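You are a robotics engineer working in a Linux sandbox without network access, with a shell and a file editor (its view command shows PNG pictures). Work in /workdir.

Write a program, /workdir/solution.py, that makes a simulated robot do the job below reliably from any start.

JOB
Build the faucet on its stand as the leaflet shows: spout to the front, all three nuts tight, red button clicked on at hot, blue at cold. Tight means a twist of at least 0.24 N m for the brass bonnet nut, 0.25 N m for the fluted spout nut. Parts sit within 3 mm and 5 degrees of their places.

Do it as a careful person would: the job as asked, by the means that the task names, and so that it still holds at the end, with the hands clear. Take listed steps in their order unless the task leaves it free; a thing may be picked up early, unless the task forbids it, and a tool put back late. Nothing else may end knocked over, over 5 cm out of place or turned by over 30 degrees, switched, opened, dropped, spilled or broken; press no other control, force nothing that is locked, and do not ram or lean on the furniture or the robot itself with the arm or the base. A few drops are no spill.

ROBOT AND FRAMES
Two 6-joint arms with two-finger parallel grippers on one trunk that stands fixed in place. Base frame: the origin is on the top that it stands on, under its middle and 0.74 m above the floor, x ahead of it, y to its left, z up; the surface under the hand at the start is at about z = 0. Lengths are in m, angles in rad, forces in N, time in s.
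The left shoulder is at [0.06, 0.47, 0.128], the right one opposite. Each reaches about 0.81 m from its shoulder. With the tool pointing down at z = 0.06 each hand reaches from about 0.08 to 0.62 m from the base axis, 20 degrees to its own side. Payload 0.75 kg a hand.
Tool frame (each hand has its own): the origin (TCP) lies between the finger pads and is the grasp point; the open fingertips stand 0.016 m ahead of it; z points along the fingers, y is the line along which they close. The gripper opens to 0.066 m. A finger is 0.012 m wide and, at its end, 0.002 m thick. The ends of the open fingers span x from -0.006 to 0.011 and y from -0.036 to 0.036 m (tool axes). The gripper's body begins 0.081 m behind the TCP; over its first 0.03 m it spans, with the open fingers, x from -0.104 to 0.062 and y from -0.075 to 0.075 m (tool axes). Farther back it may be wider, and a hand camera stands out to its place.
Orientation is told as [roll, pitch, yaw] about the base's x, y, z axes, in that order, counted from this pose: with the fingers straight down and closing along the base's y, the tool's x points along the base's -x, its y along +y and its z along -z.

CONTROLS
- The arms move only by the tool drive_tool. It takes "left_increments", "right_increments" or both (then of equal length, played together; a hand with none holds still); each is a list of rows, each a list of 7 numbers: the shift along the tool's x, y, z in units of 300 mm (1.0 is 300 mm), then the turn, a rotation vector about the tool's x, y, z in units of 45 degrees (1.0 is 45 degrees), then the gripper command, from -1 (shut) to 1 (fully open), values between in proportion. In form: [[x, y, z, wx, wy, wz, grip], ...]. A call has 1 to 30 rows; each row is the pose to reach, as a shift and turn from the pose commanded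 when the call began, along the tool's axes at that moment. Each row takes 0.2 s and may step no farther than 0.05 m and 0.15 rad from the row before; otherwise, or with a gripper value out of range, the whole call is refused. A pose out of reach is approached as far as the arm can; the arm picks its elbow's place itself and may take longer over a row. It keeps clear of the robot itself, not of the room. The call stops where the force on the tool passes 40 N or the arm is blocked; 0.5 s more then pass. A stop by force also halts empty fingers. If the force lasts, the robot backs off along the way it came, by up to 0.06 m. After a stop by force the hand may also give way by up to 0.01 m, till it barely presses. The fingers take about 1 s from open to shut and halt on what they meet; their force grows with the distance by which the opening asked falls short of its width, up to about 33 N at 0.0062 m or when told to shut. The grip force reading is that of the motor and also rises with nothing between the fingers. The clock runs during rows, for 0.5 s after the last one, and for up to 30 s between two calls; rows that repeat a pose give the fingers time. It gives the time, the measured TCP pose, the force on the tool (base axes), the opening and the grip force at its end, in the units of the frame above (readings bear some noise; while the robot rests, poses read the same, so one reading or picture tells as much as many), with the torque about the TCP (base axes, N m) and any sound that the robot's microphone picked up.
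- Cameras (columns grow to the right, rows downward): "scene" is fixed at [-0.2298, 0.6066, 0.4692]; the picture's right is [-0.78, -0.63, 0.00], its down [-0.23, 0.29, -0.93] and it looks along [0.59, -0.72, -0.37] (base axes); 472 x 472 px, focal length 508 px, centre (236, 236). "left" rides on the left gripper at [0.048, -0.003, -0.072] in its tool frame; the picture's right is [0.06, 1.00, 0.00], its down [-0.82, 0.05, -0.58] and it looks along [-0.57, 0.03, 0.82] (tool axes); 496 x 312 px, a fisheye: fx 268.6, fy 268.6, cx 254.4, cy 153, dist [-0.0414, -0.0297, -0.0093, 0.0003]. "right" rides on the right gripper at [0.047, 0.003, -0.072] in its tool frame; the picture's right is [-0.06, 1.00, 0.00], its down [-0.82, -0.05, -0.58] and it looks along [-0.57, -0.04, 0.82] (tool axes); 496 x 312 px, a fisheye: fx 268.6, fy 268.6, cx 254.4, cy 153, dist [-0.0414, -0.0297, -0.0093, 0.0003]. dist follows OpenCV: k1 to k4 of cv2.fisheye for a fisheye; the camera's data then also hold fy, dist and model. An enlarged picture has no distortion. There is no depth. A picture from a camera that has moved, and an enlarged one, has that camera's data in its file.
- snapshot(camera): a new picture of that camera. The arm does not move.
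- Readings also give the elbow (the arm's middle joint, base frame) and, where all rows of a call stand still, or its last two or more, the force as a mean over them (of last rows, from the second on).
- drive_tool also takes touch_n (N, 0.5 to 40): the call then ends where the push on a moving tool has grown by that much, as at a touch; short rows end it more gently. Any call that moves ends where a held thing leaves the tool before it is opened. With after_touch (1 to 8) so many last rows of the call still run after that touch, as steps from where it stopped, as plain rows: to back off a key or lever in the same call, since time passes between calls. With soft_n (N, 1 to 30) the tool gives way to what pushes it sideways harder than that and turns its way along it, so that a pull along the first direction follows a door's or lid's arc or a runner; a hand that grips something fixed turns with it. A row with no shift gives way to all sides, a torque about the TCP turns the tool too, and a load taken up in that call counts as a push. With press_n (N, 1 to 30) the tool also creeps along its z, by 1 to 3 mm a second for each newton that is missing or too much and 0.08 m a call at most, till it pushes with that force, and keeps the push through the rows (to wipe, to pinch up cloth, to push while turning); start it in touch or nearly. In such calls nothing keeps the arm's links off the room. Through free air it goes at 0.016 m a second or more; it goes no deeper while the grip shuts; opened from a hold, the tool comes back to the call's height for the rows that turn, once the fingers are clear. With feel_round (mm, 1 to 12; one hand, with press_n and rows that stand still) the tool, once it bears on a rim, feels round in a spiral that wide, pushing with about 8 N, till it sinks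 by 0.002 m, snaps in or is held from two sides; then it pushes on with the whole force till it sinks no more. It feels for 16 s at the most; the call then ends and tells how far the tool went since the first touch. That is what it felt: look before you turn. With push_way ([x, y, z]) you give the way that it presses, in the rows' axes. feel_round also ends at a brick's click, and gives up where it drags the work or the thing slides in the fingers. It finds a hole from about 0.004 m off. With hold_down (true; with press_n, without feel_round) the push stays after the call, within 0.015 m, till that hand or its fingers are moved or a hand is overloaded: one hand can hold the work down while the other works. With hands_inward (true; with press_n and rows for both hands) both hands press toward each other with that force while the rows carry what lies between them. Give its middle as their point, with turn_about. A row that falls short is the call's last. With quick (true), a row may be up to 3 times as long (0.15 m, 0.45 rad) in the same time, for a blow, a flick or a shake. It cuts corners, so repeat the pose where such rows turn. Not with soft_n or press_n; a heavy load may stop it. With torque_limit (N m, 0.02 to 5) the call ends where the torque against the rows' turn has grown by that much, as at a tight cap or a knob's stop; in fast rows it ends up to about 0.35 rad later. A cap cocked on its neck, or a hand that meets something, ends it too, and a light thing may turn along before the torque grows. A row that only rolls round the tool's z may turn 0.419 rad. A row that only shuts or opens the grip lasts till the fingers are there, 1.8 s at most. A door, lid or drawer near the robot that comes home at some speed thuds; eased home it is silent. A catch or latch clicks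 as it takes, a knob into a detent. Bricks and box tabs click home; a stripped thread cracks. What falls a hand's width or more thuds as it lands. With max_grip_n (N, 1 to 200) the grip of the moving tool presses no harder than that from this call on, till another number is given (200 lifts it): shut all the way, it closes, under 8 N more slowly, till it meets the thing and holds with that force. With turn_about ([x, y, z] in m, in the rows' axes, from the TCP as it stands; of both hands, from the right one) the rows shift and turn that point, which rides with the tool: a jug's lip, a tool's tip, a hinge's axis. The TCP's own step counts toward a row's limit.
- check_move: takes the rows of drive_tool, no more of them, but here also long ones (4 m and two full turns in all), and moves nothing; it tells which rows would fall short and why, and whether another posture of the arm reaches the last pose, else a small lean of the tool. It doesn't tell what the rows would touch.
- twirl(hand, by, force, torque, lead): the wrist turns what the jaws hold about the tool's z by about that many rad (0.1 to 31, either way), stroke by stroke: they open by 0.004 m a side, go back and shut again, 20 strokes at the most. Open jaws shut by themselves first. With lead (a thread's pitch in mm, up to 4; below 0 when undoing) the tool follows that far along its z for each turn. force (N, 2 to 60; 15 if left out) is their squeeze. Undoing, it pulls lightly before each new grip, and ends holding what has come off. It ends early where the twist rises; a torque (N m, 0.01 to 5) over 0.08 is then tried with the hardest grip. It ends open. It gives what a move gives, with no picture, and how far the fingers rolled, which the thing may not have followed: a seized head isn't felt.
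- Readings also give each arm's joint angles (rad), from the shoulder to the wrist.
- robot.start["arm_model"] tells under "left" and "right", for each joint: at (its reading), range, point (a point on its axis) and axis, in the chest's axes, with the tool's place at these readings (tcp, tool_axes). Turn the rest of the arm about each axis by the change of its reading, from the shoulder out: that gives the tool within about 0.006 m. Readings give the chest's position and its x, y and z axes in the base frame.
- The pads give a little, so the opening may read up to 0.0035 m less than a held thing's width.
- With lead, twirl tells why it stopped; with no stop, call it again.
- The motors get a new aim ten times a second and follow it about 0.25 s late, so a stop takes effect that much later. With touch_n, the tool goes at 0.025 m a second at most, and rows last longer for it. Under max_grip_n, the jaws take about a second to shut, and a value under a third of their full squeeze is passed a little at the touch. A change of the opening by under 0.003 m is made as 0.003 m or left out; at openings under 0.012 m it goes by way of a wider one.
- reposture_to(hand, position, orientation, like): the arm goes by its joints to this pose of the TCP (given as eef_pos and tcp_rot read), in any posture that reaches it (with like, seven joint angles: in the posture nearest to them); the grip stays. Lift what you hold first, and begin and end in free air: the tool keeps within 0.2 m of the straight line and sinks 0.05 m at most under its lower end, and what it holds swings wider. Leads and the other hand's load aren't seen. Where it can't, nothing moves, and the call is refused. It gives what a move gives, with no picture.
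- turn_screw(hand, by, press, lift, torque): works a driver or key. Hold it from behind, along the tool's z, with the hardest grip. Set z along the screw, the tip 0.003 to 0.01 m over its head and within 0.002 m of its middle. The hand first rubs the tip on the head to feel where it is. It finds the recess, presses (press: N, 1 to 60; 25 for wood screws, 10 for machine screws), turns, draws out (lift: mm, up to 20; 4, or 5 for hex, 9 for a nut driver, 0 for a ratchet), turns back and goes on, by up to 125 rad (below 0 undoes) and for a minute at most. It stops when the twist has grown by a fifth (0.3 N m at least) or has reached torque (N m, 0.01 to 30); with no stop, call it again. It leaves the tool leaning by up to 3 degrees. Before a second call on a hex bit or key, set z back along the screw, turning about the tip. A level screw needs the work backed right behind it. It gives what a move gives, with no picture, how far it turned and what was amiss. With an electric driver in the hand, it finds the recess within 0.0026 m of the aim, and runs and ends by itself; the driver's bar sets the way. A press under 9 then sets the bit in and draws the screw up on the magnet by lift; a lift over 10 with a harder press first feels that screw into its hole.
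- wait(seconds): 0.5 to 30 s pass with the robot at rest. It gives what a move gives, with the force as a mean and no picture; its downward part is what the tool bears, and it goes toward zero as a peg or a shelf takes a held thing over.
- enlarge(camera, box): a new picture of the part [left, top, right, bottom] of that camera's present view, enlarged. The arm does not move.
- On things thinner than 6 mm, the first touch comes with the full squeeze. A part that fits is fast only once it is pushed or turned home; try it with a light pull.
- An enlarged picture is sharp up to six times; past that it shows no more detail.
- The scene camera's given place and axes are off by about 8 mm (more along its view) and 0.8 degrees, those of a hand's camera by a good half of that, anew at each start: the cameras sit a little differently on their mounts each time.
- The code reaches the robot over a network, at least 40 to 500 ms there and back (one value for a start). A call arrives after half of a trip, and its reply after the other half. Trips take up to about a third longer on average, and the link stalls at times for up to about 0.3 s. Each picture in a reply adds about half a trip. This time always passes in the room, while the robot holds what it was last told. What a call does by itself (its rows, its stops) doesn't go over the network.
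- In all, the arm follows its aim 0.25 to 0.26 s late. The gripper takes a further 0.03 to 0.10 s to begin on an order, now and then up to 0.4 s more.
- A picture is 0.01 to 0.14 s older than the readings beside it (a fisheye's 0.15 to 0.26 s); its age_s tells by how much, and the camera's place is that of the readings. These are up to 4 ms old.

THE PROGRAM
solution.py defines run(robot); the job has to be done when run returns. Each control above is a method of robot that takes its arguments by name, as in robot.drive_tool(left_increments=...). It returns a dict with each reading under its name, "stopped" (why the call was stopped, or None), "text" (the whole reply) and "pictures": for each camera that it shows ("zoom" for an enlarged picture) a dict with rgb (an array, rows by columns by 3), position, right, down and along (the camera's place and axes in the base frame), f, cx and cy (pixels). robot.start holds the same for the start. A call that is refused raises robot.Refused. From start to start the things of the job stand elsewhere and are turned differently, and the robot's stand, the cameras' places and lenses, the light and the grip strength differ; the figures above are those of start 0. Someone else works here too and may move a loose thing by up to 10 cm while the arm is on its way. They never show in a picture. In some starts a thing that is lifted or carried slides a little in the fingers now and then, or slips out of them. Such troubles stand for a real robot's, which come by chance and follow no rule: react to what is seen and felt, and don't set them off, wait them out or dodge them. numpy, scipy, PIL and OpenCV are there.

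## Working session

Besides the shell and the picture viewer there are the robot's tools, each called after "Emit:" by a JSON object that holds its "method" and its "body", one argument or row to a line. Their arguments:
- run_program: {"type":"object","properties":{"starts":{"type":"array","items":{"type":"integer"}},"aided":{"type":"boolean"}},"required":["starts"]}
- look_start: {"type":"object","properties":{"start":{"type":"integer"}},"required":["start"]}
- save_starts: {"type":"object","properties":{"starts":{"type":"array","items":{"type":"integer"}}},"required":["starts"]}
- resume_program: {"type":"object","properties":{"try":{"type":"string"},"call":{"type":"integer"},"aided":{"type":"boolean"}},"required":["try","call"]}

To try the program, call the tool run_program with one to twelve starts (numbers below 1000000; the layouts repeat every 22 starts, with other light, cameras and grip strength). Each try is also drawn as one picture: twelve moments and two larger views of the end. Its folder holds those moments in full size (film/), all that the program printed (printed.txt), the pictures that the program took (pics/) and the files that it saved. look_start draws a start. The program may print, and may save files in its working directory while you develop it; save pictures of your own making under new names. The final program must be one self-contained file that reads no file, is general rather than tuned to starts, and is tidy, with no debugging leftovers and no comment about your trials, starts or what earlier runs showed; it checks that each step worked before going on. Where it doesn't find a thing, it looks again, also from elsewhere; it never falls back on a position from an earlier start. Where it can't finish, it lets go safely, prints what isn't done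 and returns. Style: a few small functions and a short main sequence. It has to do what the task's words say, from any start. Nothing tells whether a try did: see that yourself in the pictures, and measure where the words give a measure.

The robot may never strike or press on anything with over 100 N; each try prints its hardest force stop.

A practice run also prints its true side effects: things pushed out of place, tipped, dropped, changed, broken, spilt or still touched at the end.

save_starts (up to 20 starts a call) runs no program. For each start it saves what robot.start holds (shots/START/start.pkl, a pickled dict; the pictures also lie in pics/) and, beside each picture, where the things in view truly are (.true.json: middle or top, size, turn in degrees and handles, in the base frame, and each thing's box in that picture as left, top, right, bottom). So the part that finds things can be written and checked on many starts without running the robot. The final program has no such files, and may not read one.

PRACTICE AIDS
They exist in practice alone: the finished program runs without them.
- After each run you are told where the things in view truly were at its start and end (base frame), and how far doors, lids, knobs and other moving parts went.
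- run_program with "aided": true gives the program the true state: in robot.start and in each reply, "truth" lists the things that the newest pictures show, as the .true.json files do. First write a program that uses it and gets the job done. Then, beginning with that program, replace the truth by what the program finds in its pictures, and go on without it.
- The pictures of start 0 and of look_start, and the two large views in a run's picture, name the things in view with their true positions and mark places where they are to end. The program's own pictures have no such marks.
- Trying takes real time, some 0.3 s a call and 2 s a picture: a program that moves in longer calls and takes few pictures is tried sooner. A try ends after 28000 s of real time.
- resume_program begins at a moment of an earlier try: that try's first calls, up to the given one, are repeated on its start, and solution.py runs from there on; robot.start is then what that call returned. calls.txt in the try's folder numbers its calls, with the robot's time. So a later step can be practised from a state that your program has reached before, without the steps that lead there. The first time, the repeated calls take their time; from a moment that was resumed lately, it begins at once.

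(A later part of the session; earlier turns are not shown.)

Emit:
{"method": "run_program", "body": {
  "starts": [1,2,3,4,5,6,7,8,9,10,11,12],
  "aided": true
}}

```text
start 1: the program crashed; ended at 2034 s after 855 calls; force stops 0; side effects: none; picture: runs/051_start1/film.png
truly, at the start (base frame, m): chrome deck plate middle [0.409, -0.08, 0.019], turned -90.0 degrees; valve cartridge middle [0.246, 0.115, 0.047], turned -90.0 degrees; fiber gasket middle [0.246, 0.172, 0.022], turned -90.0 degrees; chrome dome middle [0.316, 0.128, 0.031], turned -90.0 degrees; cross handle middle [0.185, 0.241, 0.012], turned 115.0 degrees; spout seal ring middle [0.44, -0.325, 0.022], turned -90.0 degrees; valve cartridge middle [0.246, -0.275, 0.047], turned -90.0 degrees; fiber gasket middle [0.246, -0.332, 0.022], turned -90.0 degrees; chrome dome middle [0.316, -0.288, 0.031], turned -90.0 degrees; cross handle middle [0.329, -0.378, 0.022], turned -90.0 degrees; spout seal ring middle [0.44, -0.395, 0.022], turned -90.0 degrees; swing spout middle [0.439, 0.169, 0.045], turned -180.0 degrees; spray diverter middle [0.382, -0.391, 0.03], turned 60.0 degrees; brass bonnet nut middle [0.252, 0.235, 0.023], turned -90.0 degrees; red index button middle [0.389, 0.179, 0.019], turned 138.0 degrees; brass bonnet nut middle [0.252, -0.395, 0.023], turned -90.0 degrees
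truly, at the end (base frame, m): chrome deck plate middle [0.29, -0.079, 0.049], turned -90.0 degrees; valve cartridge middle [0.246, 0.115, 0.047], turned -90.0 degrees; fiber gasket middle [0.246, 0.172, 0.022], turned -90.0 degrees; chrome dome middle [0.316, 0.128, 0.031], turned -90.0 degrees; cross handle middle [0.185, 0.241, 0.012], turned 114.0 degrees; spout seal ring middle [0.29, -0.08, 0.058], turned -152.0 degrees; valve cartridge middle [0.246, -0.275, 0.047], turned -90.0 degrees; fiber gasket middle [0.246, -0.332, 0.022], turned -90.0 degrees; chrome dome middle [0.316, -0.288, 0.031], turned -90.0 degrees; cross handle middle [0.329, -0.378, 0.022], turned -90.0 degrees; spout seal ring middle [0.444, -0.447, 0.021], turned 95.0 degrees; swing spout middle [0.212, -0.08, 0.092], turned -90.0 degrees; spray diverter middle [0.289, -0.08, 0.11], turned 104.0 degrees; brass bonnet nut middle [0.252, 0.235, 0.023], turned -90.0 degrees; red index button middle [0.389, 0.179, 0.019], turned 138.0 degrees; brass bonnet nut middle [0.252, -0.395, 0.023], turned -90.0 degrees
the right hand was stopped: stopped in row 17 (right hand): the held thing left the tool; the commanded pose is now the measured one; trying again
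no seal ring is to be seen; trying again
no seal ring is to be seen; trying again
no seal ring is to be seen; trying again
no seal ring is to be seen; trying again
no seal ring is to be seen; trying again
no seal ring is to be seen; trying again
Traceback (most recent call last):
  File "solution.py", line 1587, in run
    checkpoint(bench, STEPS[i]); do_step(bench, STEPS[i])
                                 ~~~~~~~^^^^^^^^^^^^^^^^^
  File "solution.py", line 1458, in do_step
    raise Trouble(f'the {step.kind.name} could not be fitted')
<run_path>.Trouble: the seal ring could not be fitted

start 2: the program crashed; ended at 940 s after 375 calls; force stops 0; side effects: none; picture: runs/051_start2/film.png
truly, at the start (base frame, m): chrome deck plate middle [0.509, -0.08, 0.019], turned -90.0 degrees; valve cartridge middle [0.346, 0.115, 0.047], turned -90.0 degrees; fiber gasket middle [0.346, 0.172, 0.022], turned -90.0 degrees; chrome dome middle [0.416, 0.128, 0.031], turned -90.0 degrees; cross handle middle [0.277, 0.137, 0.01], turned 45.0 degrees; spout seal ring middle [0.54, -0.325, 0.022], turned -90.0 degrees; valve cartridge middle [0.346, -0.275, 0.047], turned -90.0 degrees; fiber gasket middle [0.346, -0.332, 0.022], turned -90.0 degrees; chrome dome middle [0.416, -0.288, 0.031], turned -90.0 degrees; cross handle middle [0.435, -0.404, 0.022], turned 153.0 degrees; spout seal ring middle [0.54, -0.395, 0.022], turned -90.0 degrees; swing spout middle [0.539, 0.169, 0.045], turned -180.0 degrees; spray diverter middle [0.581, -0.4, 0.018], turned 70.0 degrees; brass bonnet nut middle [0.348, 0.242, 0.023], turned 44.0 degrees; red index button middle [0.482, 0.185, 0.019], turned -90.0 degrees; brass bonnet nut middle [0.352, -0.395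, 0.023], turned -90.0 degrees
truly, at the end (base frame, m): chrome deck plate middle [0.388, -0.081, 0.049], turned -90.0 degrees; valve cartridge middle [0.346, 0.115, 0.047], turned -90.0 degrees; fiber gasket middle [0.346, 0.172, 0.022], turned -90.0 degrees; chrome dome middle [0.416, 0.128, 0.031], turned -90.0 degrees; cross handle middle [0.277, 0.137, 0.01], turned 45.0 degrees; spout seal ring middle [0.504, -0.32, 0.021], turned 1.0 degrees; valve cartridge middle [0.346, -0.275, 0.047], turned -90.0 degrees; fiber gasket middle [0.345, -0.332, 0.022], turned -90.0 degrees; chrome dome middle [0.415, -0.288, 0.031], turned -90.0 degrees; cross handle middle [0.434, -0.404, 0.022], turned 153.0 degrees; swing spout middle [0.539, 0.169, 0.045], turned -180.0 degrees; spray diverter middle [0.389, -0.08, 0.11], turned 94.0 degrees; brass bonnet nut middle [0.348, 0.242, 0.023], turned 44.0 degrees; red index button middle [0.482, 0.185, 0.019], turned -90.0 degrees; brass bonnet nut middle [0.351, -0.395, 0.023], turned -90.0 degrees; blue index button middle [0.482, 0.12, 0.019], turned -90.0 degrees
the right hand was stopped: stopped in row 8 (right hand): the held thing left the tool; the commanded pose is now the measured one; trying again
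the seal ring is not where it was; trying again
the seal ring is not where it was; trying again
the seal ring is not where it was; trying again
the seal ring is not where it was; trying again
the seal ring is not where it was; trying again
the seal ring is not where it was; trying again
Traceback (most recent call last):
  File "solution.py", line 1587, in run
    checkpoint(bench, STEPS[i]); do_step(bench, STEPS[i])
                                 ~~~~~~~^^^^^^^^^^^^^^^^^
  File "solution.py", line 1458, in do_step
    raise Trouble(f'the {step.kind.name} could not be fitted')
<run_path>.Trouble: the seal ring could not be fitted

start 3: the program ran to its end; ended at 942 s after 533 calls; force stops 0; side effects: none; picture: runs/051_start3/film.png
truly, at the start (base frame, m): chrome deck plate middle [0.409, -0.08, 0.019], turned -90.0 degrees; valve cartridge middle [0.246, 0.115, 0.047], turned -90.0 degrees; fiber gasket middle [0.246, 0.172, 0.022], turned -90.0 degrees; chrome dome middle [0.316, 0.128, 0.031], turned -90.0 degrees; cross handle middle [0.174, 0.233, 0.011], turned -105.0 degrees; spout seal ring middle [0.44, -0.325, 0.022], turned -90.0 degrees; valve cartridge middle [0.246, -0.275, 0.047], turned -90.0 degrees; fiber gasket middle [0.246, -0.332, 0.022], turned -90.0 degrees; chrome dome middle [0.316, -0.288, 0.031], turned -90.0 degrees; cross handle middle [0.329, -0.378, 0.022], turned -90.0 degrees; spout seal ring middle [0.44, -0.395, 0.022], turned -90.0 degrees; swing spout middle [0.439, 0.169, 0.045], turned -180.0 degrees; spray diverter middle [0.386, -0.437, 0.018], turned -50.0 degrees; brass bonnet nut middle [0.252, 0.235, 0.023], turned -90.0 degrees; red index button middle [0.382, 0.185, 0.019], turned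 -90.0 degrees; brass bonnet nut middle [0.252, -0.395, 0.023], turned -90.0 degrees
truly, at the end (base frame, m): chrome deck plate middle [0.289, -0.08, 0.049], turned -90.0 degrees; valve cartridge middle [0.246, 0.115, 0.047], turned -90.0 degrees; fiber gasket middle [0.246, 0.172, 0.022], turned -90.0 degrees; chrome dome middle [0.316, 0.128, 0.031], turned -90.0 degrees; cross handle middle [0.173, 0.233, 0.011], turned -106.0 degrees; spout seal ring middle [0.289, -0.081, 0.058], turned 177.0 degrees; valve cartridge middle [0.245, -0.275, 0.047], turned -90.0 degrees; fiber gasket middle [0.245, -0.332, 0.022], turned -90.0 degrees; chrome dome middle [0.31, -0.319, 0.031], turned -91.0 degrees; cross handle middle [0.328, -0.378, 0.022], turned -90.0 degrees; spout seal ring middle [0.289, -0.082, 0.104], turned -118.0 degrees; swing spout middle [0.212, -0.08, 0.096], turned -91.0 degrees; spray diverter middle [0.288, -0.08, 0.11], turned 15.0 degrees; brass bonnet nut middle [0.252, 0.235, 0.023], turned -90.0 degrees; red index button middle [0.382, 0.184, 0.019], turned -90.0 degrees; brass bonnet nut middle [0.251, -0.395, 0.023], turned -90.0 degrees

start 4: the program crashed; ended at 1065 s after 517 calls; force stops 0; side effects: none; picture: runs/051_start4/film.png
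truly, at the start (base frame, m): chrome deck plate middle [0.509, -0.08, 0.019], turned -90.0 degrees; valve cartridge middle [0.346, 0.115, 0.047], turned -90.0 degrees; fiber gasket middle [0.346, 0.172, 0.022], turned -90.0 degrees; chrome dome middle [0.416, 0.128, 0.031], turned -90.0 degrees; cross handle middle [0.419, 0.291, 0.012], turned -7.0 degrees; spout seal ring middle [0.54, -0.325, 0.022], turned -90.0 degrees; valve cartridge middle [0.346, -0.275, 0.047], turned -90.0 degrees; fiber gasket middle [0.346, -0.332, 0.022], turned -90.0 degrees; chrome dome middle [0.416, -0.288, 0.031], turned -90.0 degrees; cross handle middle [0.429, -0.378, 0.022], turned -90.0 degrees; spout seal ring middle [0.54, -0.395, 0.022], turned -90.0 degrees; swing spout middle [0.539, 0.169, 0.045], turned -180.0 degrees; spray diverter middle [0.463, -0.319, 0.03], turned -89.0 degrees; brass bonnet nut middle [0.352, 0.235, 0.023], turned -90.0 degrees; red index button middle [0.482, 0.185, 0.019], turned -90.0 degrees; brass bonnet nut middle [0.352, -0.395, 0.023], turned -90.0 degrees
truly, at the end (base frame, m): chrome deck plate middle [0.389, -0.08, 0.049], turned -90.0 degrees; valve cartridge middle [0.346, 0.115, 0.047], turned -90.0 degrees; fiber gasket middle [0.346, 0.172, 0.022], turned -90.0 degrees; chrome dome middle [0.416, 0.128, 0.031], turned -90.0 degrees; cross handle middle [0.419, 0.291, 0.012], turned -7.0 degrees; spout seal ring middle [0.389, -0.081, 0.058], turned -172.0 degrees; valve cartridge middle [0.345, -0.275, 0.047], turned -90.0 degrees; fiber gasket middle [0.345, -0.332, 0.022], turned -90.0 degrees; chrome dome middle [0.415, -0.288, 0.031], turned -90.0 degrees; cross handle middle [0.427, -0.378, 0.022], turned -90.0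 degrees; spout seal ring middle [0.562, 0.028, 0.014], turned -98.0 degrees; swing spout middle [0.311, -0.08, 0.092], turned -90.0 degrees; spray diverter middle [0.388, -0.081, 0.11], turned -61.0 degrees; brass bonnet nut middle [0.352, 0.235, 0.023], turned -90.0 degrees; red index button middle [0.482, 0.185, 0.019], turned -90.0 degrees; brass bonnet nut middle [0.35, -0.395, 0.023], turned -90.0 degrees
the right hand was stopped: stopped in row 17 (right hand): the held thing left the tool; the commanded pose is now the measured one; trying again
the seal ring cannot be reached; trying again
the seal ring cannot be reached; trying again
the seal ring cannot be reached; trying again
the seal ring cannot be reached; trying again
the seal ring cannot be reached; trying again
the seal ring cannot be reached; trying again
Traceback (most recent call last):
  File "solution.py", line 1587, in run
    checkpoint(bench, STEPS[i]); do_step(bench, STEPS[i])
                                 ~~~~~~~^^^^^^^^^^^^^^^^^
  File "solution.py", line 1458, in do_step
    raise Trouble(f'the {step.kind.name} could not be fitted')
<run_path>.Trouble: the seal ring could not be fitted

start 5: the program ran to its end; ended at 1055 s after 528 calls; force stops 0; side effects: none; picture: runs/051_start5/film.png
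truly, at the start (base frame, m): chrome deck plate middle [0.509, -0.08, 0.019], turned -90.0 degrees; valve cartridge middle [0.346, 0.115, 0.047], turned -90.0 degrees; fiber gasket middle [0.346, 0.172, 0.022], turned -90.0 degrees; chrome dome middle [0.406, 0.139, 0.031], turned 38.0 degrees; cross handle middle [0.429, 0.218, 0.022], turned -90.0 degrees; spout seal ring middle [0.54, -0.325, 0.022], turned -90.0 degrees; valve cartridge middle [0.346, -0.275, 0.047], turned -90.0 degrees; fiber gasket middle [0.346, -0.332, 0.022], turned -90.0 degrees; chrome dome middle [0.411, -0.298, 0.031], turned 34.0 degrees; cross handle middle [0.429, -0.378, 0.022], turned -90.0 degrees; spout seal ring middle [0.54, -0.395, 0.022], turned -90.0 degrees; swing spout middle [0.539, 0.169, 0.045], turned -180.0 degrees; spray diverter middle [0.577, -0.443, 0.018], turned 10.0 degrees; brass bonnet nut middle [0.352, 0.235, 0.023], turned -90.0 degrees; red index button middle [0.482, 0.185, 0.019], turned -90.0 degrees; brass bonnet nut middle [0.347, -0.411, 0.023], turned 60.0 degrees
truly, at the end (base frame, m): chrome deck plate middle [0.389, -0.08, 0.049], turned -90.0 degrees; valve cartridge middle [0.345, 0.114, 0.047], turned -90.0 degrees; fiber gasket middle [0.345, 0.171, 0.022], turned -90.0 degrees; chrome dome middle [0.405, 0.138, 0.031], turned 38.0 degrees; cross handle middle [0.428, 0.217, 0.022], turned -90.0 degrees; spout seal ring middle [0.388, -0.082, 0.058], turned -90.0 degrees; valve cartridge middle [0.345, -0.276, 0.047], turned -90.0 degrees; fiber gasket middle [0.345, -0.333, 0.022], turned -90.0 degrees; chrome dome middle [0.41, -0.299, 0.031], turned 34.0 degrees; cross handle middle [0.428, -0.379, 0.022], turned -90.0 degrees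; spout seal ring middle [0.389, -0.082, 0.104], turned 26.0 degrees; swing spout middle [0.312, -0.081, 0.096], turned -91.0 degrees; brass bonnet nut middle [0.351, 0.234, 0.023], turned -90.0 degrees; red index button middle [0.481, 0.184, 0.019], turned -90.0 degrees; brass bonnet nut middle [0.346, -0.412, 0.023], turned 60.0 degrees; blue index button middle [0.478, 0.141, 0.019], turned -28.0 degrees
the right hand was stopped: stopped in row 14 (right hand): the held thing left the tool; the commanded pose is now the measured one; trying again

start 6: the program crashed; ended at 1370 s after 585 calls; force stops 0; side effects: tf seal1 is still touched; picture: runs/051_start6/film.png
truly, at the start (base frame, m): chrome deck plate middle [0.409, -0.08, 0.019], turned -90.0 degrees; valve cartridge middle [0.246, 0.115, 0.047], turned -90.0 degrees; fiber gasket middle [0.246, 0.172, 0.022], turned -90.0 degrees; chrome dome middle [0.316, 0.128, 0.031], turned -90.0 degrees; cross handle middle [0.329, 0.218, 0.022], turned -90.0 degrees; spout seal ring middle [0.44, -0.325, 0.022], turned -90.0 degrees; valve cartridge middle [0.246, -0.275, 0.047], turned -90.0 degrees; fiber gasket middle [0.246, -0.332, 0.022], turned -90.0 degrees; chrome dome middle [0.316, -0.288, 0.031], turned -90.0 degrees; cross handle middle [0.347, -0.41, 0.022], turned -90.0 degrees; spout seal ring middle [0.44, -0.395, 0.022], turned -90.0 degrees; swing spout middle [0.439, 0.169, 0.045], turned -180.0 degrees; spray diverter middle [0.384, -0.33, 0.03], turned -90.0 degrees; brass bonnet nut middle [0.252, 0.235, 0.023], turned -90.0 degrees; red index button middle [0.391, 0.202, 0.019], turned 41.0 degrees; brass bonnet nut middle [0.252, -0.395, 0.023], turned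 -90.0 degrees
truly, at the end (base frame, m): chrome deck plate middle [0.288, -0.081, 0.049], turned -90.0 degrees; valve cartridge middle [0.246, 0.115, 0.047], turned -90.0 degrees; fiber gasket middle [0.246, 0.172, 0.022], turned -90.0 degrees; chrome dome middle [0.316, 0.128, 0.031], turned -90.0 degrees; cross handle middle [0.329, 0.218, 0.022], turned -90.0 degrees; spout seal ring middle [0.289, -0.081, 0.058], turned -155.0 degrees; valve cartridge middle [0.245, -0.275, 0.047], turned -90.0 degrees; fiber gasket middle [0.245, -0.332, 0.022], turned -90.0 degrees; chrome dome middle [0.315, -0.288, 0.031], turned -90.0 degrees; cross handle middle [0.345, -0.41, 0.022], turned -90.0 degrees; spout seal ring middle [0.427, -0.398, 0.03], turned -56.0 degrees; swing spout middle [0.212, -0.081, 0.092], turned -90.0 degrees; spray diverter middle [0.288, -0.081, 0.11], turned -56.0 degrees; brass bonnet nut middle [0.252, 0.235, 0.023], turned -90.0 degrees; red index button middle [0.391, 0.202, 0.019], turned 41.0 degrees; brass bonnet nut middle [0.25, -0.395, 0.023], turned -90.0 degrees
the left hand was stopped: stopped in row 18 (left hand): the held thing left the tool; the commanded pose is now the measured one; trying again
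the right hand was stopped: stopped in row 8 (right hand): the held thing left the tool; the commanded pose is now the measured one; trying again
the seal ring is not where it was; trying again
the seal ring is not where it was; trying again
the seal ring is not where it was; trying again
the seal ring is not where it was; trying again
the seal ring is not where it was; trying again
the right hand was stopped: stopped in row 17 (right hand): the held thing left the tool; the commanded pose is now the measured one; trying again
Traceback (most recent call last):
  File "solution.py", line 1587, in run
    checkpoint(bench, STEPS[i]); do_step(bench, STEPS[i])
                                 ~~~~~~~^^^^^^^^^^^^^^^^^
  File "solution.py", line 1458, in do_step
    raise Trouble(f'the {step.kind.name} could not be fitted')
<run_path>.Trouble: the seal ring could not be fitted

start 7: the program ran to its end; ended at 1072 s after 593 calls; force stops 0; side effects: none; picture: runs/051_start7/film.png
truly, at the start (base frame, m): chrome deck plate middle [0.509, -0.08, 0.019], turned -90.0 degrees; valve cartridge middle [0.484, 0.09, 0.047], turned -51.0 degrees; fiber gasket middle [0.346, 0.172, 0.022], turned -90.0 degrees; chrome dome middle [0.416, 0.128, 0.031], turned -90.0 degrees; cross handle middle [0.428, 0.307, 0.01], turned 134.0 degrees; spout seal ring middle [0.54, -0.325, 0.022], turned -90.0 degrees; valve cartridge middle [0.373, -0.277, 0.047], turned -64.0 degrees; fiber gasket middle [0.346, -0.332, 0.022], turned -90.0 degrees; chrome dome middle [0.434, -0.295, 0.031], turned -87.0 degrees; cross handle middle [0.455, -0.395, 0.022], turned 127.0 degrees; spout seal ring middle [0.54, -0.395, 0.022], turned -90.0 degrees; swing spout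 middle [0.539, 0.169, 0.045], turned -180.0 degrees; spray diverter middle [0.582, -0.397, 0.018], turned 16.0 degrees; brass bonnet nut middle [0.371, 0.221, 0.023], turned -134.0 degrees; red index button middle [0.482, 0.185, 0.019], turned -90.0 degrees; brass bonnet nut middle [0.352, -0.395, 0.023], turned -90.0 degrees
truly, at the end (base frame, m): chrome deck plate middle [0.389, -0.082, 0.049], turned -90.0 degrees; valve cartridge middle [0.483, 0.089, 0.047], turned -52.0 degrees; fiber gasket middle [0.345, 0.171, 0.022], turned -90.0 degrees; chrome dome middle [0.415, 0.127, 0.031], turned -90.0 degrees; cross handle middle [0.428, 0.307, 0.01], turned 134.0 degrees; spout seal ring middle [0.388, -0.082, 0.058], turned -118.0 degrees; valve cartridge middle [0.372, -0.278, 0.047], turned -64.0 degrees; fiber gasket middle [0.345, -0.333, 0.022], turned -90.0 degrees; chrome dome middle [0.433, -0.296, 0.031], turned -87.0 degrees; cross handle middle [0.454, -0.396, 0.022], turned 127.0 degrees; spout seal ring middle [0.388, -0.082, 0.104], turned 25.0 degrees; swing spout middle [0.312, -0.081, 0.096], turned -91.0 degrees; brass bonnet nut middle [0.37, 0.22, 0.023], turned -134.0 degrees; red index button middle [0.481, 0.184, 0.019], turned -90.0 degrees; brass bonnet nut middle [0.351, -0.396, 0.023], turned -90.0 degrees; blue index button middle [0.465, 0.149, 0.019], turned 90.0 degrees
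the seal ring is not in the fingers; trying again

start 8: the program ran to its end; ended at 1059 s after 563 calls; force stops 0; side effects: none; picture: runs/051_start8/film.png
truly, at the start (base frame, m): chrome deck plate middle [0.409, -0.08, 0.019], turned -90.0 degrees; valve cartridge middle [0.246, 0.115, 0.047], turned -90.0 degrees; fiber gasket middle [0.246, 0.172, 0.022], turned -90.0 degrees; chrome dome middle [0.316, 0.128, 0.031], turned -90.0 degrees; cross handle middle [0.329, 0.218, 0.022], turned -90.0 degrees; spout seal ring middle [0.44, -0.325, 0.022], turned -90.0 degrees; valve cartridge middle [0.246, -0.275, 0.047], turned -90.0 degrees; fiber gasket middle [0.246, -0.332, 0.022], turned -90.0 degrees; chrome dome middle [0.316, -0.288, 0.031], turned -90.0 degrees; cross handle middle [0.36, -0.419, 0.022], turned 83.0 degrees; spout seal ring middle [0.44, -0.395, 0.022], turned -90.0 degrees; swing spout middle [0.439, 0.169, 0.045], turned -180.0 degrees; spray diverter middle [0.332, -0.344, 0.03], turned -135.0 degrees; brass bonnet nut middle [0.252, 0.235, 0.023], turned -90.0 degrees; red index button middle [0.382, 0.185, 0.019], turned -90.0 degrees; brass bonnet nut middle [0.252, -0.395, 0.023], turned -90.0 degrees
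truly, at the end (base frame, m): chrome deck plate middle [0.288, -0.08, 0.049], turned -90.0 degrees; valve cartridge middle [0.246, 0.114, 0.047], turned -90.0 degrees; fiber gasket middle [0.246, 0.172, 0.022], turned -90.0 degrees; chrome dome middle [0.316, 0.127, 0.031], turned -90.0 degrees; cross handle middle [0.329, 0.217, 0.022], turned -90.0 degrees; spout seal ring middle [0.289, -0.081, 0.058], turned 170.0 degrees; valve cartridge middle [0.245, -0.275, 0.047], turned -90.0 degrees; fiber gasket middle [0.245, -0.332, 0.022], turned -90.0 degrees; chrome dome middle [0.315, -0.289, 0.031], turned -90.0 degrees; cross handle middle [0.359, -0.42, 0.022], turned 83.0 degrees; spout seal ring middle [0.289, -0.082, 0.104], turned -90.0 degrees; swing spout middle [0.212, -0.08, 0.096], turned -91.0 degrees; spray diverter middle [0.289, -0.08, 0.11], turned -105.0 degrees; brass bonnet nut middle [0.252, 0.234, 0.023], turned -90.0 degrees; red index button middle [0.382, 0.184, 0.019], turned -90.0 degrees; brass bonnet nut middle [0.251, -0.395, 0.023], turned -90.0 degrees
the seal ring is not in the fingers; trying again

start 9: the program crashed; ended at 659 s after 405 calls; force stops 0; side effects: none; picture: runs/051_start9/film.png
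truly, at the start (base frame, m): chrome deck plate middle [0.509, -0.08, 0.019], turned -90.0 degrees; valve cartridge middle [0.346, 0.115, 0.047], turned -90.0 degrees; fiber gasket middle [0.346, 0.172, 0.022], turned -90.0 degrees; chrome dome middle [0.416, 0.128, 0.031], turned -90.0 degrees; cross handle middle [0.429, 0.218, 0.022], turned -90.0 degrees; spout seal ring middle [0.54, -0.325, 0.022], turned -90.0 degrees; valve cartridge middle [0.346, -0.275, 0.047], turned -90.0 degrees; fiber gasket middle [0.346, -0.332, 0.022], turned -90.0 degrees; chrome dome middle [0.416, -0.288, 0.031], turned -90.0 degrees; cross handle middle [0.444, -0.387, 0.022], turned -170.0 degrees; spout seal ring middle [0.54, -0.395, 0.022], turned -90.0 degrees; swing spout middle [0.539, 0.169, 0.045], turned -180.0 degrees; spray diverter middle [0.484, -0.33, 0.03], turned -90.0 degrees; brass bonnet nut middle [0.352, 0.235, 0.023], turned -90.0 degrees; red index button middle [0.482, 0.185, 0.019], turned -90.0 degrees; brass bonnet nut middle [0.352, -0.395, 0.023], turned -90.0 degrees
truly, at the end (base frame, m): chrome deck plate middle [0.388, -0.08, 0.049], turned -90.0 degrees; valve cartridge middle [0.346, 0.115, 0.047], turned -90.0 degrees; fiber gasket middle [0.346, 0.172, 0.022], turned -90.0 degrees; chrome dome middle [0.416, 0.128, 0.031], turned -90.0 degrees; cross handle middle [0.429, 0.218, 0.022], turned -90.0 degrees; spout seal ring middle [0.388, -0.081, 0.116], turned -160.0 degrees; valve cartridge middle [0.345, -0.275, 0.047], turned -90.0 degrees; fiber gasket middle [0.345, -0.332, 0.022], turned -90.0 degrees; chrome dome middle [0.415, -0.288, 0.031], turned -90.0 degrees; cross handle middle [0.443, -0.387, 0.022], turned -170.0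 degrees; spout seal ring middle [0.539, -0.396, 0.022], turned -90.0 degrees; swing spout middle [0.539, 0.169, 0.045], turned -180.0 degrees; spray diverter middle [0.389, -0.08, 0.11], turned -60.0 degrees; brass bonnet nut middle [0.352, 0.235, 0.023], turned -90.0 degrees; red index button middle [0.482, 0.185, 0.019], turned -90.0 degrees; brass bonnet nut middle [0.351, -0.395, 0.023], turned -90.0 degrees
the seal ring is not in the fingers; trying again
the seal ring does not go home; trying again
the seal ring does not go home; trying again
the seal ring does not go home; trying again
the seal ring does not go home; trying again
the seal ring does not go home; trying again
the seal ring does not go home; trying again
Traceback (most recent call last):
  File "solution.py", line 1587, in run
    checkpoint(bench, STEPS[i]); do_step(bench, STEPS[i])
                                 ~~~~~~~^^^^^^^^^^^^^^^^^
  File "solution.py", line 1458, in do_step
    raise Trouble(f'the {step.kind.name} could not be fitted')
<run_path>.Trouble: the seal ring could not be fitted

start 10: the program ran to its end; ended at 930 s after 519 calls; force stops 0; side effects: none; picture: runs/051_start10/film.png
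truly, at the start (base frame, m): chrome deck plate middle [0.409, -0.08, 0.019], turned -90.0 degrees; valve cartridge middle [0.246, 0.115, 0.047], turned -90.0 degrees; fiber gasket middle [0.246, 0.172, 0.022], turned -90.0 degrees; chrome dome middle [0.316, 0.128, 0.031], turned -90.0 degrees; cross handle middle [0.186, 0.198, 0.012], turned 100.0 degrees; spout seal ring middle [0.44, -0.325, 0.022], turned -90.0 degrees; valve cartridge middle [0.246, -0.275, 0.047], turned -90.0 degrees; fiber gasket middle [0.246, -0.332, 0.022], turned -90.0 degrees; chrome dome middle [0.316, -0.288, 0.031], turned -90.0 degrees; cross handle middle [0.358, -0.392, 0.022], turned -67.0 degrees; spout seal ring middle [0.44, -0.395, 0.022], turned -90.0 degrees; swing spout middle [0.439, 0.169, 0.045], turned -180.0 degrees; spray diverter middle [0.483, -0.423, 0.018], turned -177.0 degrees; brass bonnet nut middle [0.252, 0.235, 0.023], turned -90.0 degrees; red index button middle [0.382, 0.185, 0.019], turned -90.0 degrees; brass bonnet nut middle [0.252, -0.395, 0.023], turned -90.0 degrees
truly, at the end (base frame, m): chrome deck plate middle [0.289, -0.081, 0.049], turned -90.0 degrees; valve cartridge middle [0.246, 0.115, 0.047], turned -90.0 degrees; fiber gasket middle [0.246, 0.172, 0.022], turned -90.0 degrees; chrome dome middle [0.316, 0.128, 0.031], turned -90.0 degrees; cross handle middle [0.185, 0.199, 0.012], turned 98.0 degrees; spout seal ring middle [0.288, -0.081, 0.058], turned -178.0 degrees; valve cartridge middle [0.245, -0.275, 0.047], turned -90.0 degrees; fiber gasket middle [0.245, -0.332, 0.022], turned -90.0 degrees; chrome dome middle [0.315, -0.288, 0.031], turned -90.0 degrees; cross handle middle [0.357, -0.393, 0.022], turned -67.0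 degrees; spout seal ring middle [0.289, -0.081, 0.104], turned -138.0 degrees; swing spout middle [0.212, -0.082, 0.096], turned -90.0 degrees; spray diverter middle [0.287, -0.08, 0.11], turned -88.0 degrees; brass bonnet nut middle [0.252, 0.235, 0.023], turned -90.0 degrees; red index button middle [0.382, 0.184, 0.019], turned -90.0 degrees; brass bonnet nut middle [0.251, -0.395, 0.023], turned -90.0 degrees

start 11: the program crashed; ended at 1043 s after 519 calls; force stops 0; side effects: none; picture: runs/051_start11/film.png
truly, at the start (base frame, m): chrome deck plate middle [0.509, -0.08, 0.019], turned -90.0 degrees; valve cartridge middle [0.346, 0.115, 0.047], turned -90.0 degrees; fiber gasket middle [0.346, 0.172, 0.022], turned -90.0 degrees; chrome dome middle [0.416, 0.128, 0.031], turned -90.0 degrees; cross handle middle [0.421, 0.285, 0.012], turned 178.0 degrees; spout seal ring middle [0.54, -0.325, 0.022], turned -90.0 degrees; valve cartridge middle [0.346, -0.275, 0.047], turned -90.0 degrees; fiber gasket middle [0.346, -0.332, 0.022], turned -90.0 degrees; chrome dome middle [0.416, -0.288, 0.031], turned -90.0 degrees; cross handle middle [0.468, -0.409, 0.022], turned 107.0 degrees; spout seal ring middle [0.54, -0.395, 0.022], turned -90.0 degrees; swing spout middle [0.539, 0.169, 0.045], turned -180.0 degrees; spray diverter middle [0.428, -0.343, 0.03], turned -82.0 degrees; brass bonnet nut middle [0.352, 0.235, 0.023], turned -90.0 degrees; red index button middle [0.482, 0.185, 0.019], turned -90.0 degrees; brass bonnet nut middle [0.352, -0.395, 0.023], turned -90.0 degrees
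truly, at the end (base frame, m): chrome deck plate middle [0.389, -0.08, 0.049], turned -90.0 degrees; valve cartridge middle [0.346, 0.115, 0.047], turned -90.0 degrees; fiber gasket middle [0.346, 0.172, 0.022], turned -90.0 degrees; chrome dome middle [0.416, 0.128, 0.031], turned -90.0 degrees; cross handle middle [0.421, 0.285, 0.012], turned 178.0 degrees; valve cartridge middle [0.345, -0.275, 0.047], turned -90.0 degrees; fiber gasket middle [0.345, -0.332, 0.022], turned -90.0 degrees; chrome dome middle [0.415, -0.288, 0.031], turned -90.0 degrees; cross handle middle [0.467, -0.409, 0.022], turned 107.0 degrees; spout seal ring middle [0.585, -0.375, 0.002], turned -20.0 degrees; swing spout middle [0.312, -0.08, 0.092], turned -90.0 degrees; spray diverter middle [0.389, -0.08, 0.11], turned -56.0 degrees; brass bonnet nut middle [0.352, 0.235, 0.023], turned -90.0 degrees; red index button middle [0.482, 0.185, 0.019], turned -90.0 degrees; brass bonnet nut middle [0.351, -0.395, 0.023], turned -90.0 degrees; blue index button middle [0.482, 0.12, 0.019], turned -90.0 degrees
the right hand was stopped: stopped in row 16 (right hand): the held thing left the tool; the commanded pose is now the measured one; trying again
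the seal ring cannot be reached; trying again
the seal ring cannot be reached; trying again
the seal ring cannot be reached; trying again
the seal ring cannot be reached; trying again
the seal ring cannot be reached; trying again
the seal ring cannot be reached; trying again
Traceback (most recent call last):
  File "solution.py", line 1587, in run
    checkpoint(bench, STEPS[i]); do_step(bench, STEPS[i])
                                 ~~~~~~~^^^^^^^^^^^^^^^^^
  File "solution.py", line 1458, in do_step
    raise Trouble(f'the {step.kind.name} could not be fitted')
<run_path>.Trouble: the seal ring could not be fitted

start 12: the program crashed; ended at 905 s after 400 calls; force stops 0; side effects: none; picture: runs/051_start12/film.png
truly, at the start (base frame, m): chrome deck plate middle [0.409, -0.08, 0.019], turned -90.0 degrees; valve cartridge middle [0.246, 0.115, 0.047], turned -90.0 degrees; fiber gasket middle [0.246, 0.172, 0.022], turned -90.0 degrees; chrome dome middle [0.316, 0.128, 0.031], turned -90.0 degrees; cross handle middle [0.329, 0.218, 0.022], turned -90.0 degrees; spout seal ring middle [0.44, -0.325, 0.022], turned -90.0 degrees; valve cartridge middle [0.246, -0.275, 0.047], turned -90.0 degrees; fiber gasket middle [0.246, -0.332, 0.022], turned -90.0 degrees; chrome dome middle [0.316, -0.288, 0.031], turned -90.0 degrees; cross handle middle [0.362, -0.401, 0.022], turned -113.0 degrees; spout seal ring middle [0.44, -0.395, 0.022], turned -90.0 degrees; swing spout middle [0.439, 0.169, 0.045], turned -180.0 degrees; spray diverter middle [0.472, -0.443, 0.018], turned 170.0 degrees; brass bonnet nut middle [0.252, 0.235, 0.023], turned -90.0 degrees; red index button middle [0.382, 0.185, 0.019], turned -90.0 degrees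; brass bonnet nut middle [0.252, -0.395, 0.023], turned -90.0 degrees
truly, at the end (base frame, m): chrome deck plate middle [0.333, -0.081, 0.049], turned -90.0 degrees; valve cartridge middle [0.246, 0.115, 0.047], turned -90.0 degrees; fiber gasket middle [0.246, 0.172, 0.022], turned -90.0 degrees; chrome dome middle [0.316, 0.128, 0.031], turned -90.0 degrees; cross handle middle [0.329, 0.218, 0.022], turned -90.0 degrees; spout seal ring middle [0.154, -0.08, 0.02], turned -104.0 degrees; valve cartridge middle [0.246, -0.275, 0.047], turned -90.0 degrees; fiber gasket middle [0.246, -0.332, 0.022], turned -90.0 degrees; chrome dome middle [0.316, -0.288, 0.031], turned -90.0 degrees; cross handle middle [0.361, -0.401, 0.022], turned -113.0 degrees; spout seal ring middle [0.416, -0.345, 0.018], turned -102.0 degrees; swing spout middle [0.439, 0.169, 0.045], turned -180.0 degrees; spray diverter middle [0.289, -0.08, 0.11], turned -50.0 degrees; brass bonnet nut middle [0.252, 0.235, 0.023], turned -90.0 degrees; red index button middle [0.382, 0.185, 0.019], turned -90.0 degrees; brass bonnet nut middle [0.251, -0.395, 0.023], turned -90.0 degrees
the right hand was stopped: stopped in row 11 (right hand): the held thing left the tool; the commanded pose is now the measured one; trying again
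the seal ring is not in the fingers; trying again
the seal ring is not where it was; trying again
the seal ring is not where it was; trying again
the right hand was stopped: stopped in row 16 (right hand): the held thing left the tool; the commanded pose is now the measured one; trying again
the seal ring is not where it was; trying again
the seal ring is not where it was; trying again
the seal ring is not where it was; trying again
Traceback (most recent call last):
  File "solution.py", line 1587, in run
    checkpoint(bench, STEPS[i]); do_step(bench, STEPS[i])
                                 ~~~~~~~^^^^^^^^^^^^^^^^^
  File "solution.py", line 1458, in do_step
    raise Trouble(f'the {step.kind.name} could not be fitted')
<run_path>.Trouble: the seal ring could not be fitted
```

```bash
cd /workdir; awk 'NR%4==1' /tmp/mem.log | tr '\n' ';'; for d in runs/051_*; do echo; echo $d $(grep -E '== STEP' $d/dev.log | awk '{print $3":"$(NF-4)}' | tr '\n' ' '); grep -E 'TROUBLE' $d/dev.log | cut -c1-120; done
```

```text
07:45:52 364 0 0.36;07:49:52 2099 36 1.55;07:53:53 2047 36 0.53;07:57:53 2015 36 0.88;08:01:53 2010 36 0.86;08:05:53 1610 27 0.76;08:09:53 1353 21 0.32;08:13:53 1079 15 0.22;08:17:53 519 3 0.10;08:21:53 533 3 0.19;
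runs/051_start1 0:07:47:40 7:07:51:21 8:07:52:58 9:07:56:37 10:07:59:39
  TROUBLE the right hand was stopped: stopped in row 17 (right hand): the held thing left the tool; the commanded pose i
  TROUBLE no seal ring is to be seen
  TROUBLE no seal ring is to be seen
  TROUBLE no seal ring is to be seen
  TROUBLE no seal ring is to be seen
  TROUBLE no seal ring is to be seen
  TROUBLE no seal ring is to be seen

runs/051_start10 0:07:47:24 7:07:51:27 8:07:53:04 9:07:56:38 10:08:00:19 11:08:03:25 12:08:13:19

runs/051_start11 0:07:47:50 7:07:53:13 8:07:54:58 9:07:58:02 10:08:01:10
  TROUBLE the right hand was stopped: stopped in row 16 (right hand): the held thing left the tool; the commanded pose i
  TROUBLE the seal ring cannot be reached
  TROUBLE the seal ring cannot be reached
  TROUBLE the seal ring cannot be reached
  TROUBLE the seal ring cannot be reached
  TROUBLE the seal ring cannot be reached
  TROUBLE the seal ring cannot be reached

runs/051_start12 0:07:47:53 7:07:52:40 8:07:54:46
  TROUBLE the right hand was stopped: stopped in row 11 (right hand): the held thing left the tool; the commanded pose i
  TROUBLE the seal ring is not in the fingers
  TROUBLE the seal ring is not where it was
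  TROUBLE the seal ring is not where it was
  TROUBLE the right hand was stopped: stopped in row 16 (right hand): the held thing left the tool; the commanded pose i
  TROUBLE the seal ring is not where it was
  TROUBLE the seal ring is not where it was
  TROUBLE the seal ring is not where it was

runs/051_start2 0:07:47:42 7:07:52:11 8:07:54:05
  TROUBLE the right hand was stopped: stopped in row 8 (right hand): the held thing left the tool; the commanded pose is
  TROUBLE the seal ring is not where it was
  TROUBLE the seal ring is not where it was
  TROUBLE the seal ring is not where it was
  TROUBLE the seal ring is not where it was
  TROUBLE the seal ring is not where it was
  TROUBLE the seal ring is not where it was

runs/051_start3 0:07:47:57 7:07:53:30 8:07:56:21 9:07:59:31 10:08:03:24 11:08:06:01 12:08:15:50

runs/051_start4 0:07:47:17 7:07:50:49 8:07:52:24 9:07:56:38 10:07:59:27
  TROUBLE the right hand was stopped: stopped in row 17 (right hand): the held thing left the tool; the commanded pose i
  TROUBLE the seal ring cannot be reached
  TROUBLE the seal ring cannot be reached
  TROUBLE the seal ring cannot be reached
  TROUBLE the seal ring cannot be reached
  TROUBLE the seal ring cannot be reached
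  TROUBLE the seal ring cannot be reached

runs/051_start5 0:07:47:18 7:07:51:47 8:07:53:51 9:07:58:51 10:08:02:19 11:08:05:23 12:08:15:40
  TROUBLE the right hand was stopped: stopped in row 14 (right hand): the held thing left the tool; the commanded pose i

runs/051_start6 0:07:47:34 7:07:51:00 8:07:52:58 9:07:56:39 10:08:01:49
  TROUBLE the left hand was stopped: stopped in row 18 (left hand): the held thing left the tool; the commanded pose is 
  TROUBLE the right hand was stopped: stopped in row 8 (right hand): the held thing left the tool; the commanded pose is
  TROUBLE the seal ring is not where it was
  TROUBLE the seal ring is not where it was
  TROUBLE the seal ring is not where it was
  TROUBLE the seal ring is not where it was
  TROUBLE the seal ring is not where it was
  TROUBLE the right hand was stopped: stopped in row 17 (right hand): the held thing left the tool; the commanded pose i

runs/051_start7 0:07:47:14 7:07:50:35 8:07:52:07 9:07:58:21 10:08:01:15 11:08:04:02 12:08:13:50
  TROUBLE the seal ring is not in the fingers

runs/051_start8 0:07:47:44 7:07:52:21 8:07:54:17 9:07:59:58 10:08:03:22 11:08:07:05 12:08:16:44
  TROUBLE the seal ring is not in the fingers

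runs/051_start9 0:07:47:47 7:07:52:12 8:07:54:02
  TROUBLE the seal ring is not in the fingers
  TROUBLE the seal ring does not go home
  TROUBLE the seal ring does not go home
  TROUBLE the seal ring does not go home
  TROUBLE the seal ring does not go home
  TROUBLE the seal ring does not go home
  TROUBLE the seal ring does not go home
```

```bash
cd /workdir; ls; wc -l src/*.py dev.py; cat mk.sh lg tr sh.sh; cat x1.py
```

```text
D.pkl
__pycache__
an1.py
ba.py
ba2.py
base.py
dev.py
e1.py
e2.py
e3.py
e4.py
e5.py
e6.py
ex.py
fnd.py
kin.py
km.pkl
km.py
km2.py
lagan.py
lagan2.py
lagan3.py
lagan4.py
lagan5.py
lagan6.py
lg
lib.py
mk.sh
mont.py
ov.py
ovl.py
pics
plot.py
prof.py
r.py
runs
sh.sh
shots
side.py
solution.py
src
src_bak1
st.py
start0
t1.py
t2.py
t3.py
t4.py
tr
v
x1.py
  276 src/a_geometry.py
  130 src/b_shapes.py
  273 src/c_hand.py
   97 src/d_parts.py
  146 src/e_scene.py
  198 src/f_bench.py
  229 src/g_skills.py
  127 src/h_steps.py
  106 dev.py
 1582 total
#!/bin/bash
# usage: mk.sh [experiment.py]   dev build;  mk.sh final  strips the lines marked #D
cd /workdir; cat src/[a-z]_*.py dev.py > lib.py
if [ "$1" = final ]; then cat src/[a-z]_*.py | grep -v '#D$' > solution.py; else cat lib.py "$@" > solution.py; fi; python3 -m py_compile solution.py
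#!/bin/bash
d=$(ls -d /workdir/runs/${1:-*}* | tail -1); echo $d; sed 's/  */ /g; s/\[ /[/g' $d/dev.log | cut -c1-${2:-220}
#!/bin/bash
# tr RUN from to
d=$(ls -d /workdir/runs/$1* | tail -1); awk -v a=$2 -v b=$3 '{n=substr($1,2)+0; if(n>=a&&n<=b)print}' $d/trace.log | sed 's/\. / /g; s/\.\]/]/g; s/  */ /g; s/\[ /[/g'
#!/bin/bash
# usage: sh.sh run cols scale  -> montage of the overlays and wide pictures of a run
cd /workdir; d=$(ls -d runs/$1* | tail -1)
python3 - "$d" "${2:-4}" "${3:-0.7}" "${4:-}" <<'P'
import sys,glob,os,re
from PIL import Image, ImageDraw
d,cols,s,pat=sys.argv[1],int(sys.argv[2]),float(sys.argv[3]),sys.argv[4]
ims=[]
for f in sorted(glob.glob(d+'/k*.png')):
    if pat and not re.search(pat,os.path.basename(f)): continue
    o=d+'/o'+os.path.basename(f)[1:-4]+'.jpg'
    m=Image.open(o) if os.path.exists(o) else Image.open(f).rotate(180)
    m=m.convert('RGB').resize((int(m.width*s),int(m.height*s)),Image.LANCZOS); ImageDraw.Draw(m).text((3,3),os.path.basename(f),fill=(255,255,0)); ims.append(m)
w=max(m.width for m in ims); h=max(m.height for m in ims); cols=min(cols,len(ims))
W=Image.new('RGB',(w*cols,h*((len(ims)+cols-1)//cols)))
for i,m in enumerate(ims): W.paste(m,(w*(i%cols),h*(i//cols)))
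W.save('v/a.png'); print(len(ims),'pictures')
P

def run(robot):
    robot = Spy(robot); bench = Bench(robot); find_stand(bench); calibrate(bench)
    for i in (0, 7, 8, 9, 10, 11):
        checkpoint(bench, STEPS[i]); do_step(bench, STEPS[i])
        if i in (9, 11): square_up(bench, bench.fitted[3], (180,))
    checkpoint(bench, STEPS[12]); bench.park()
```

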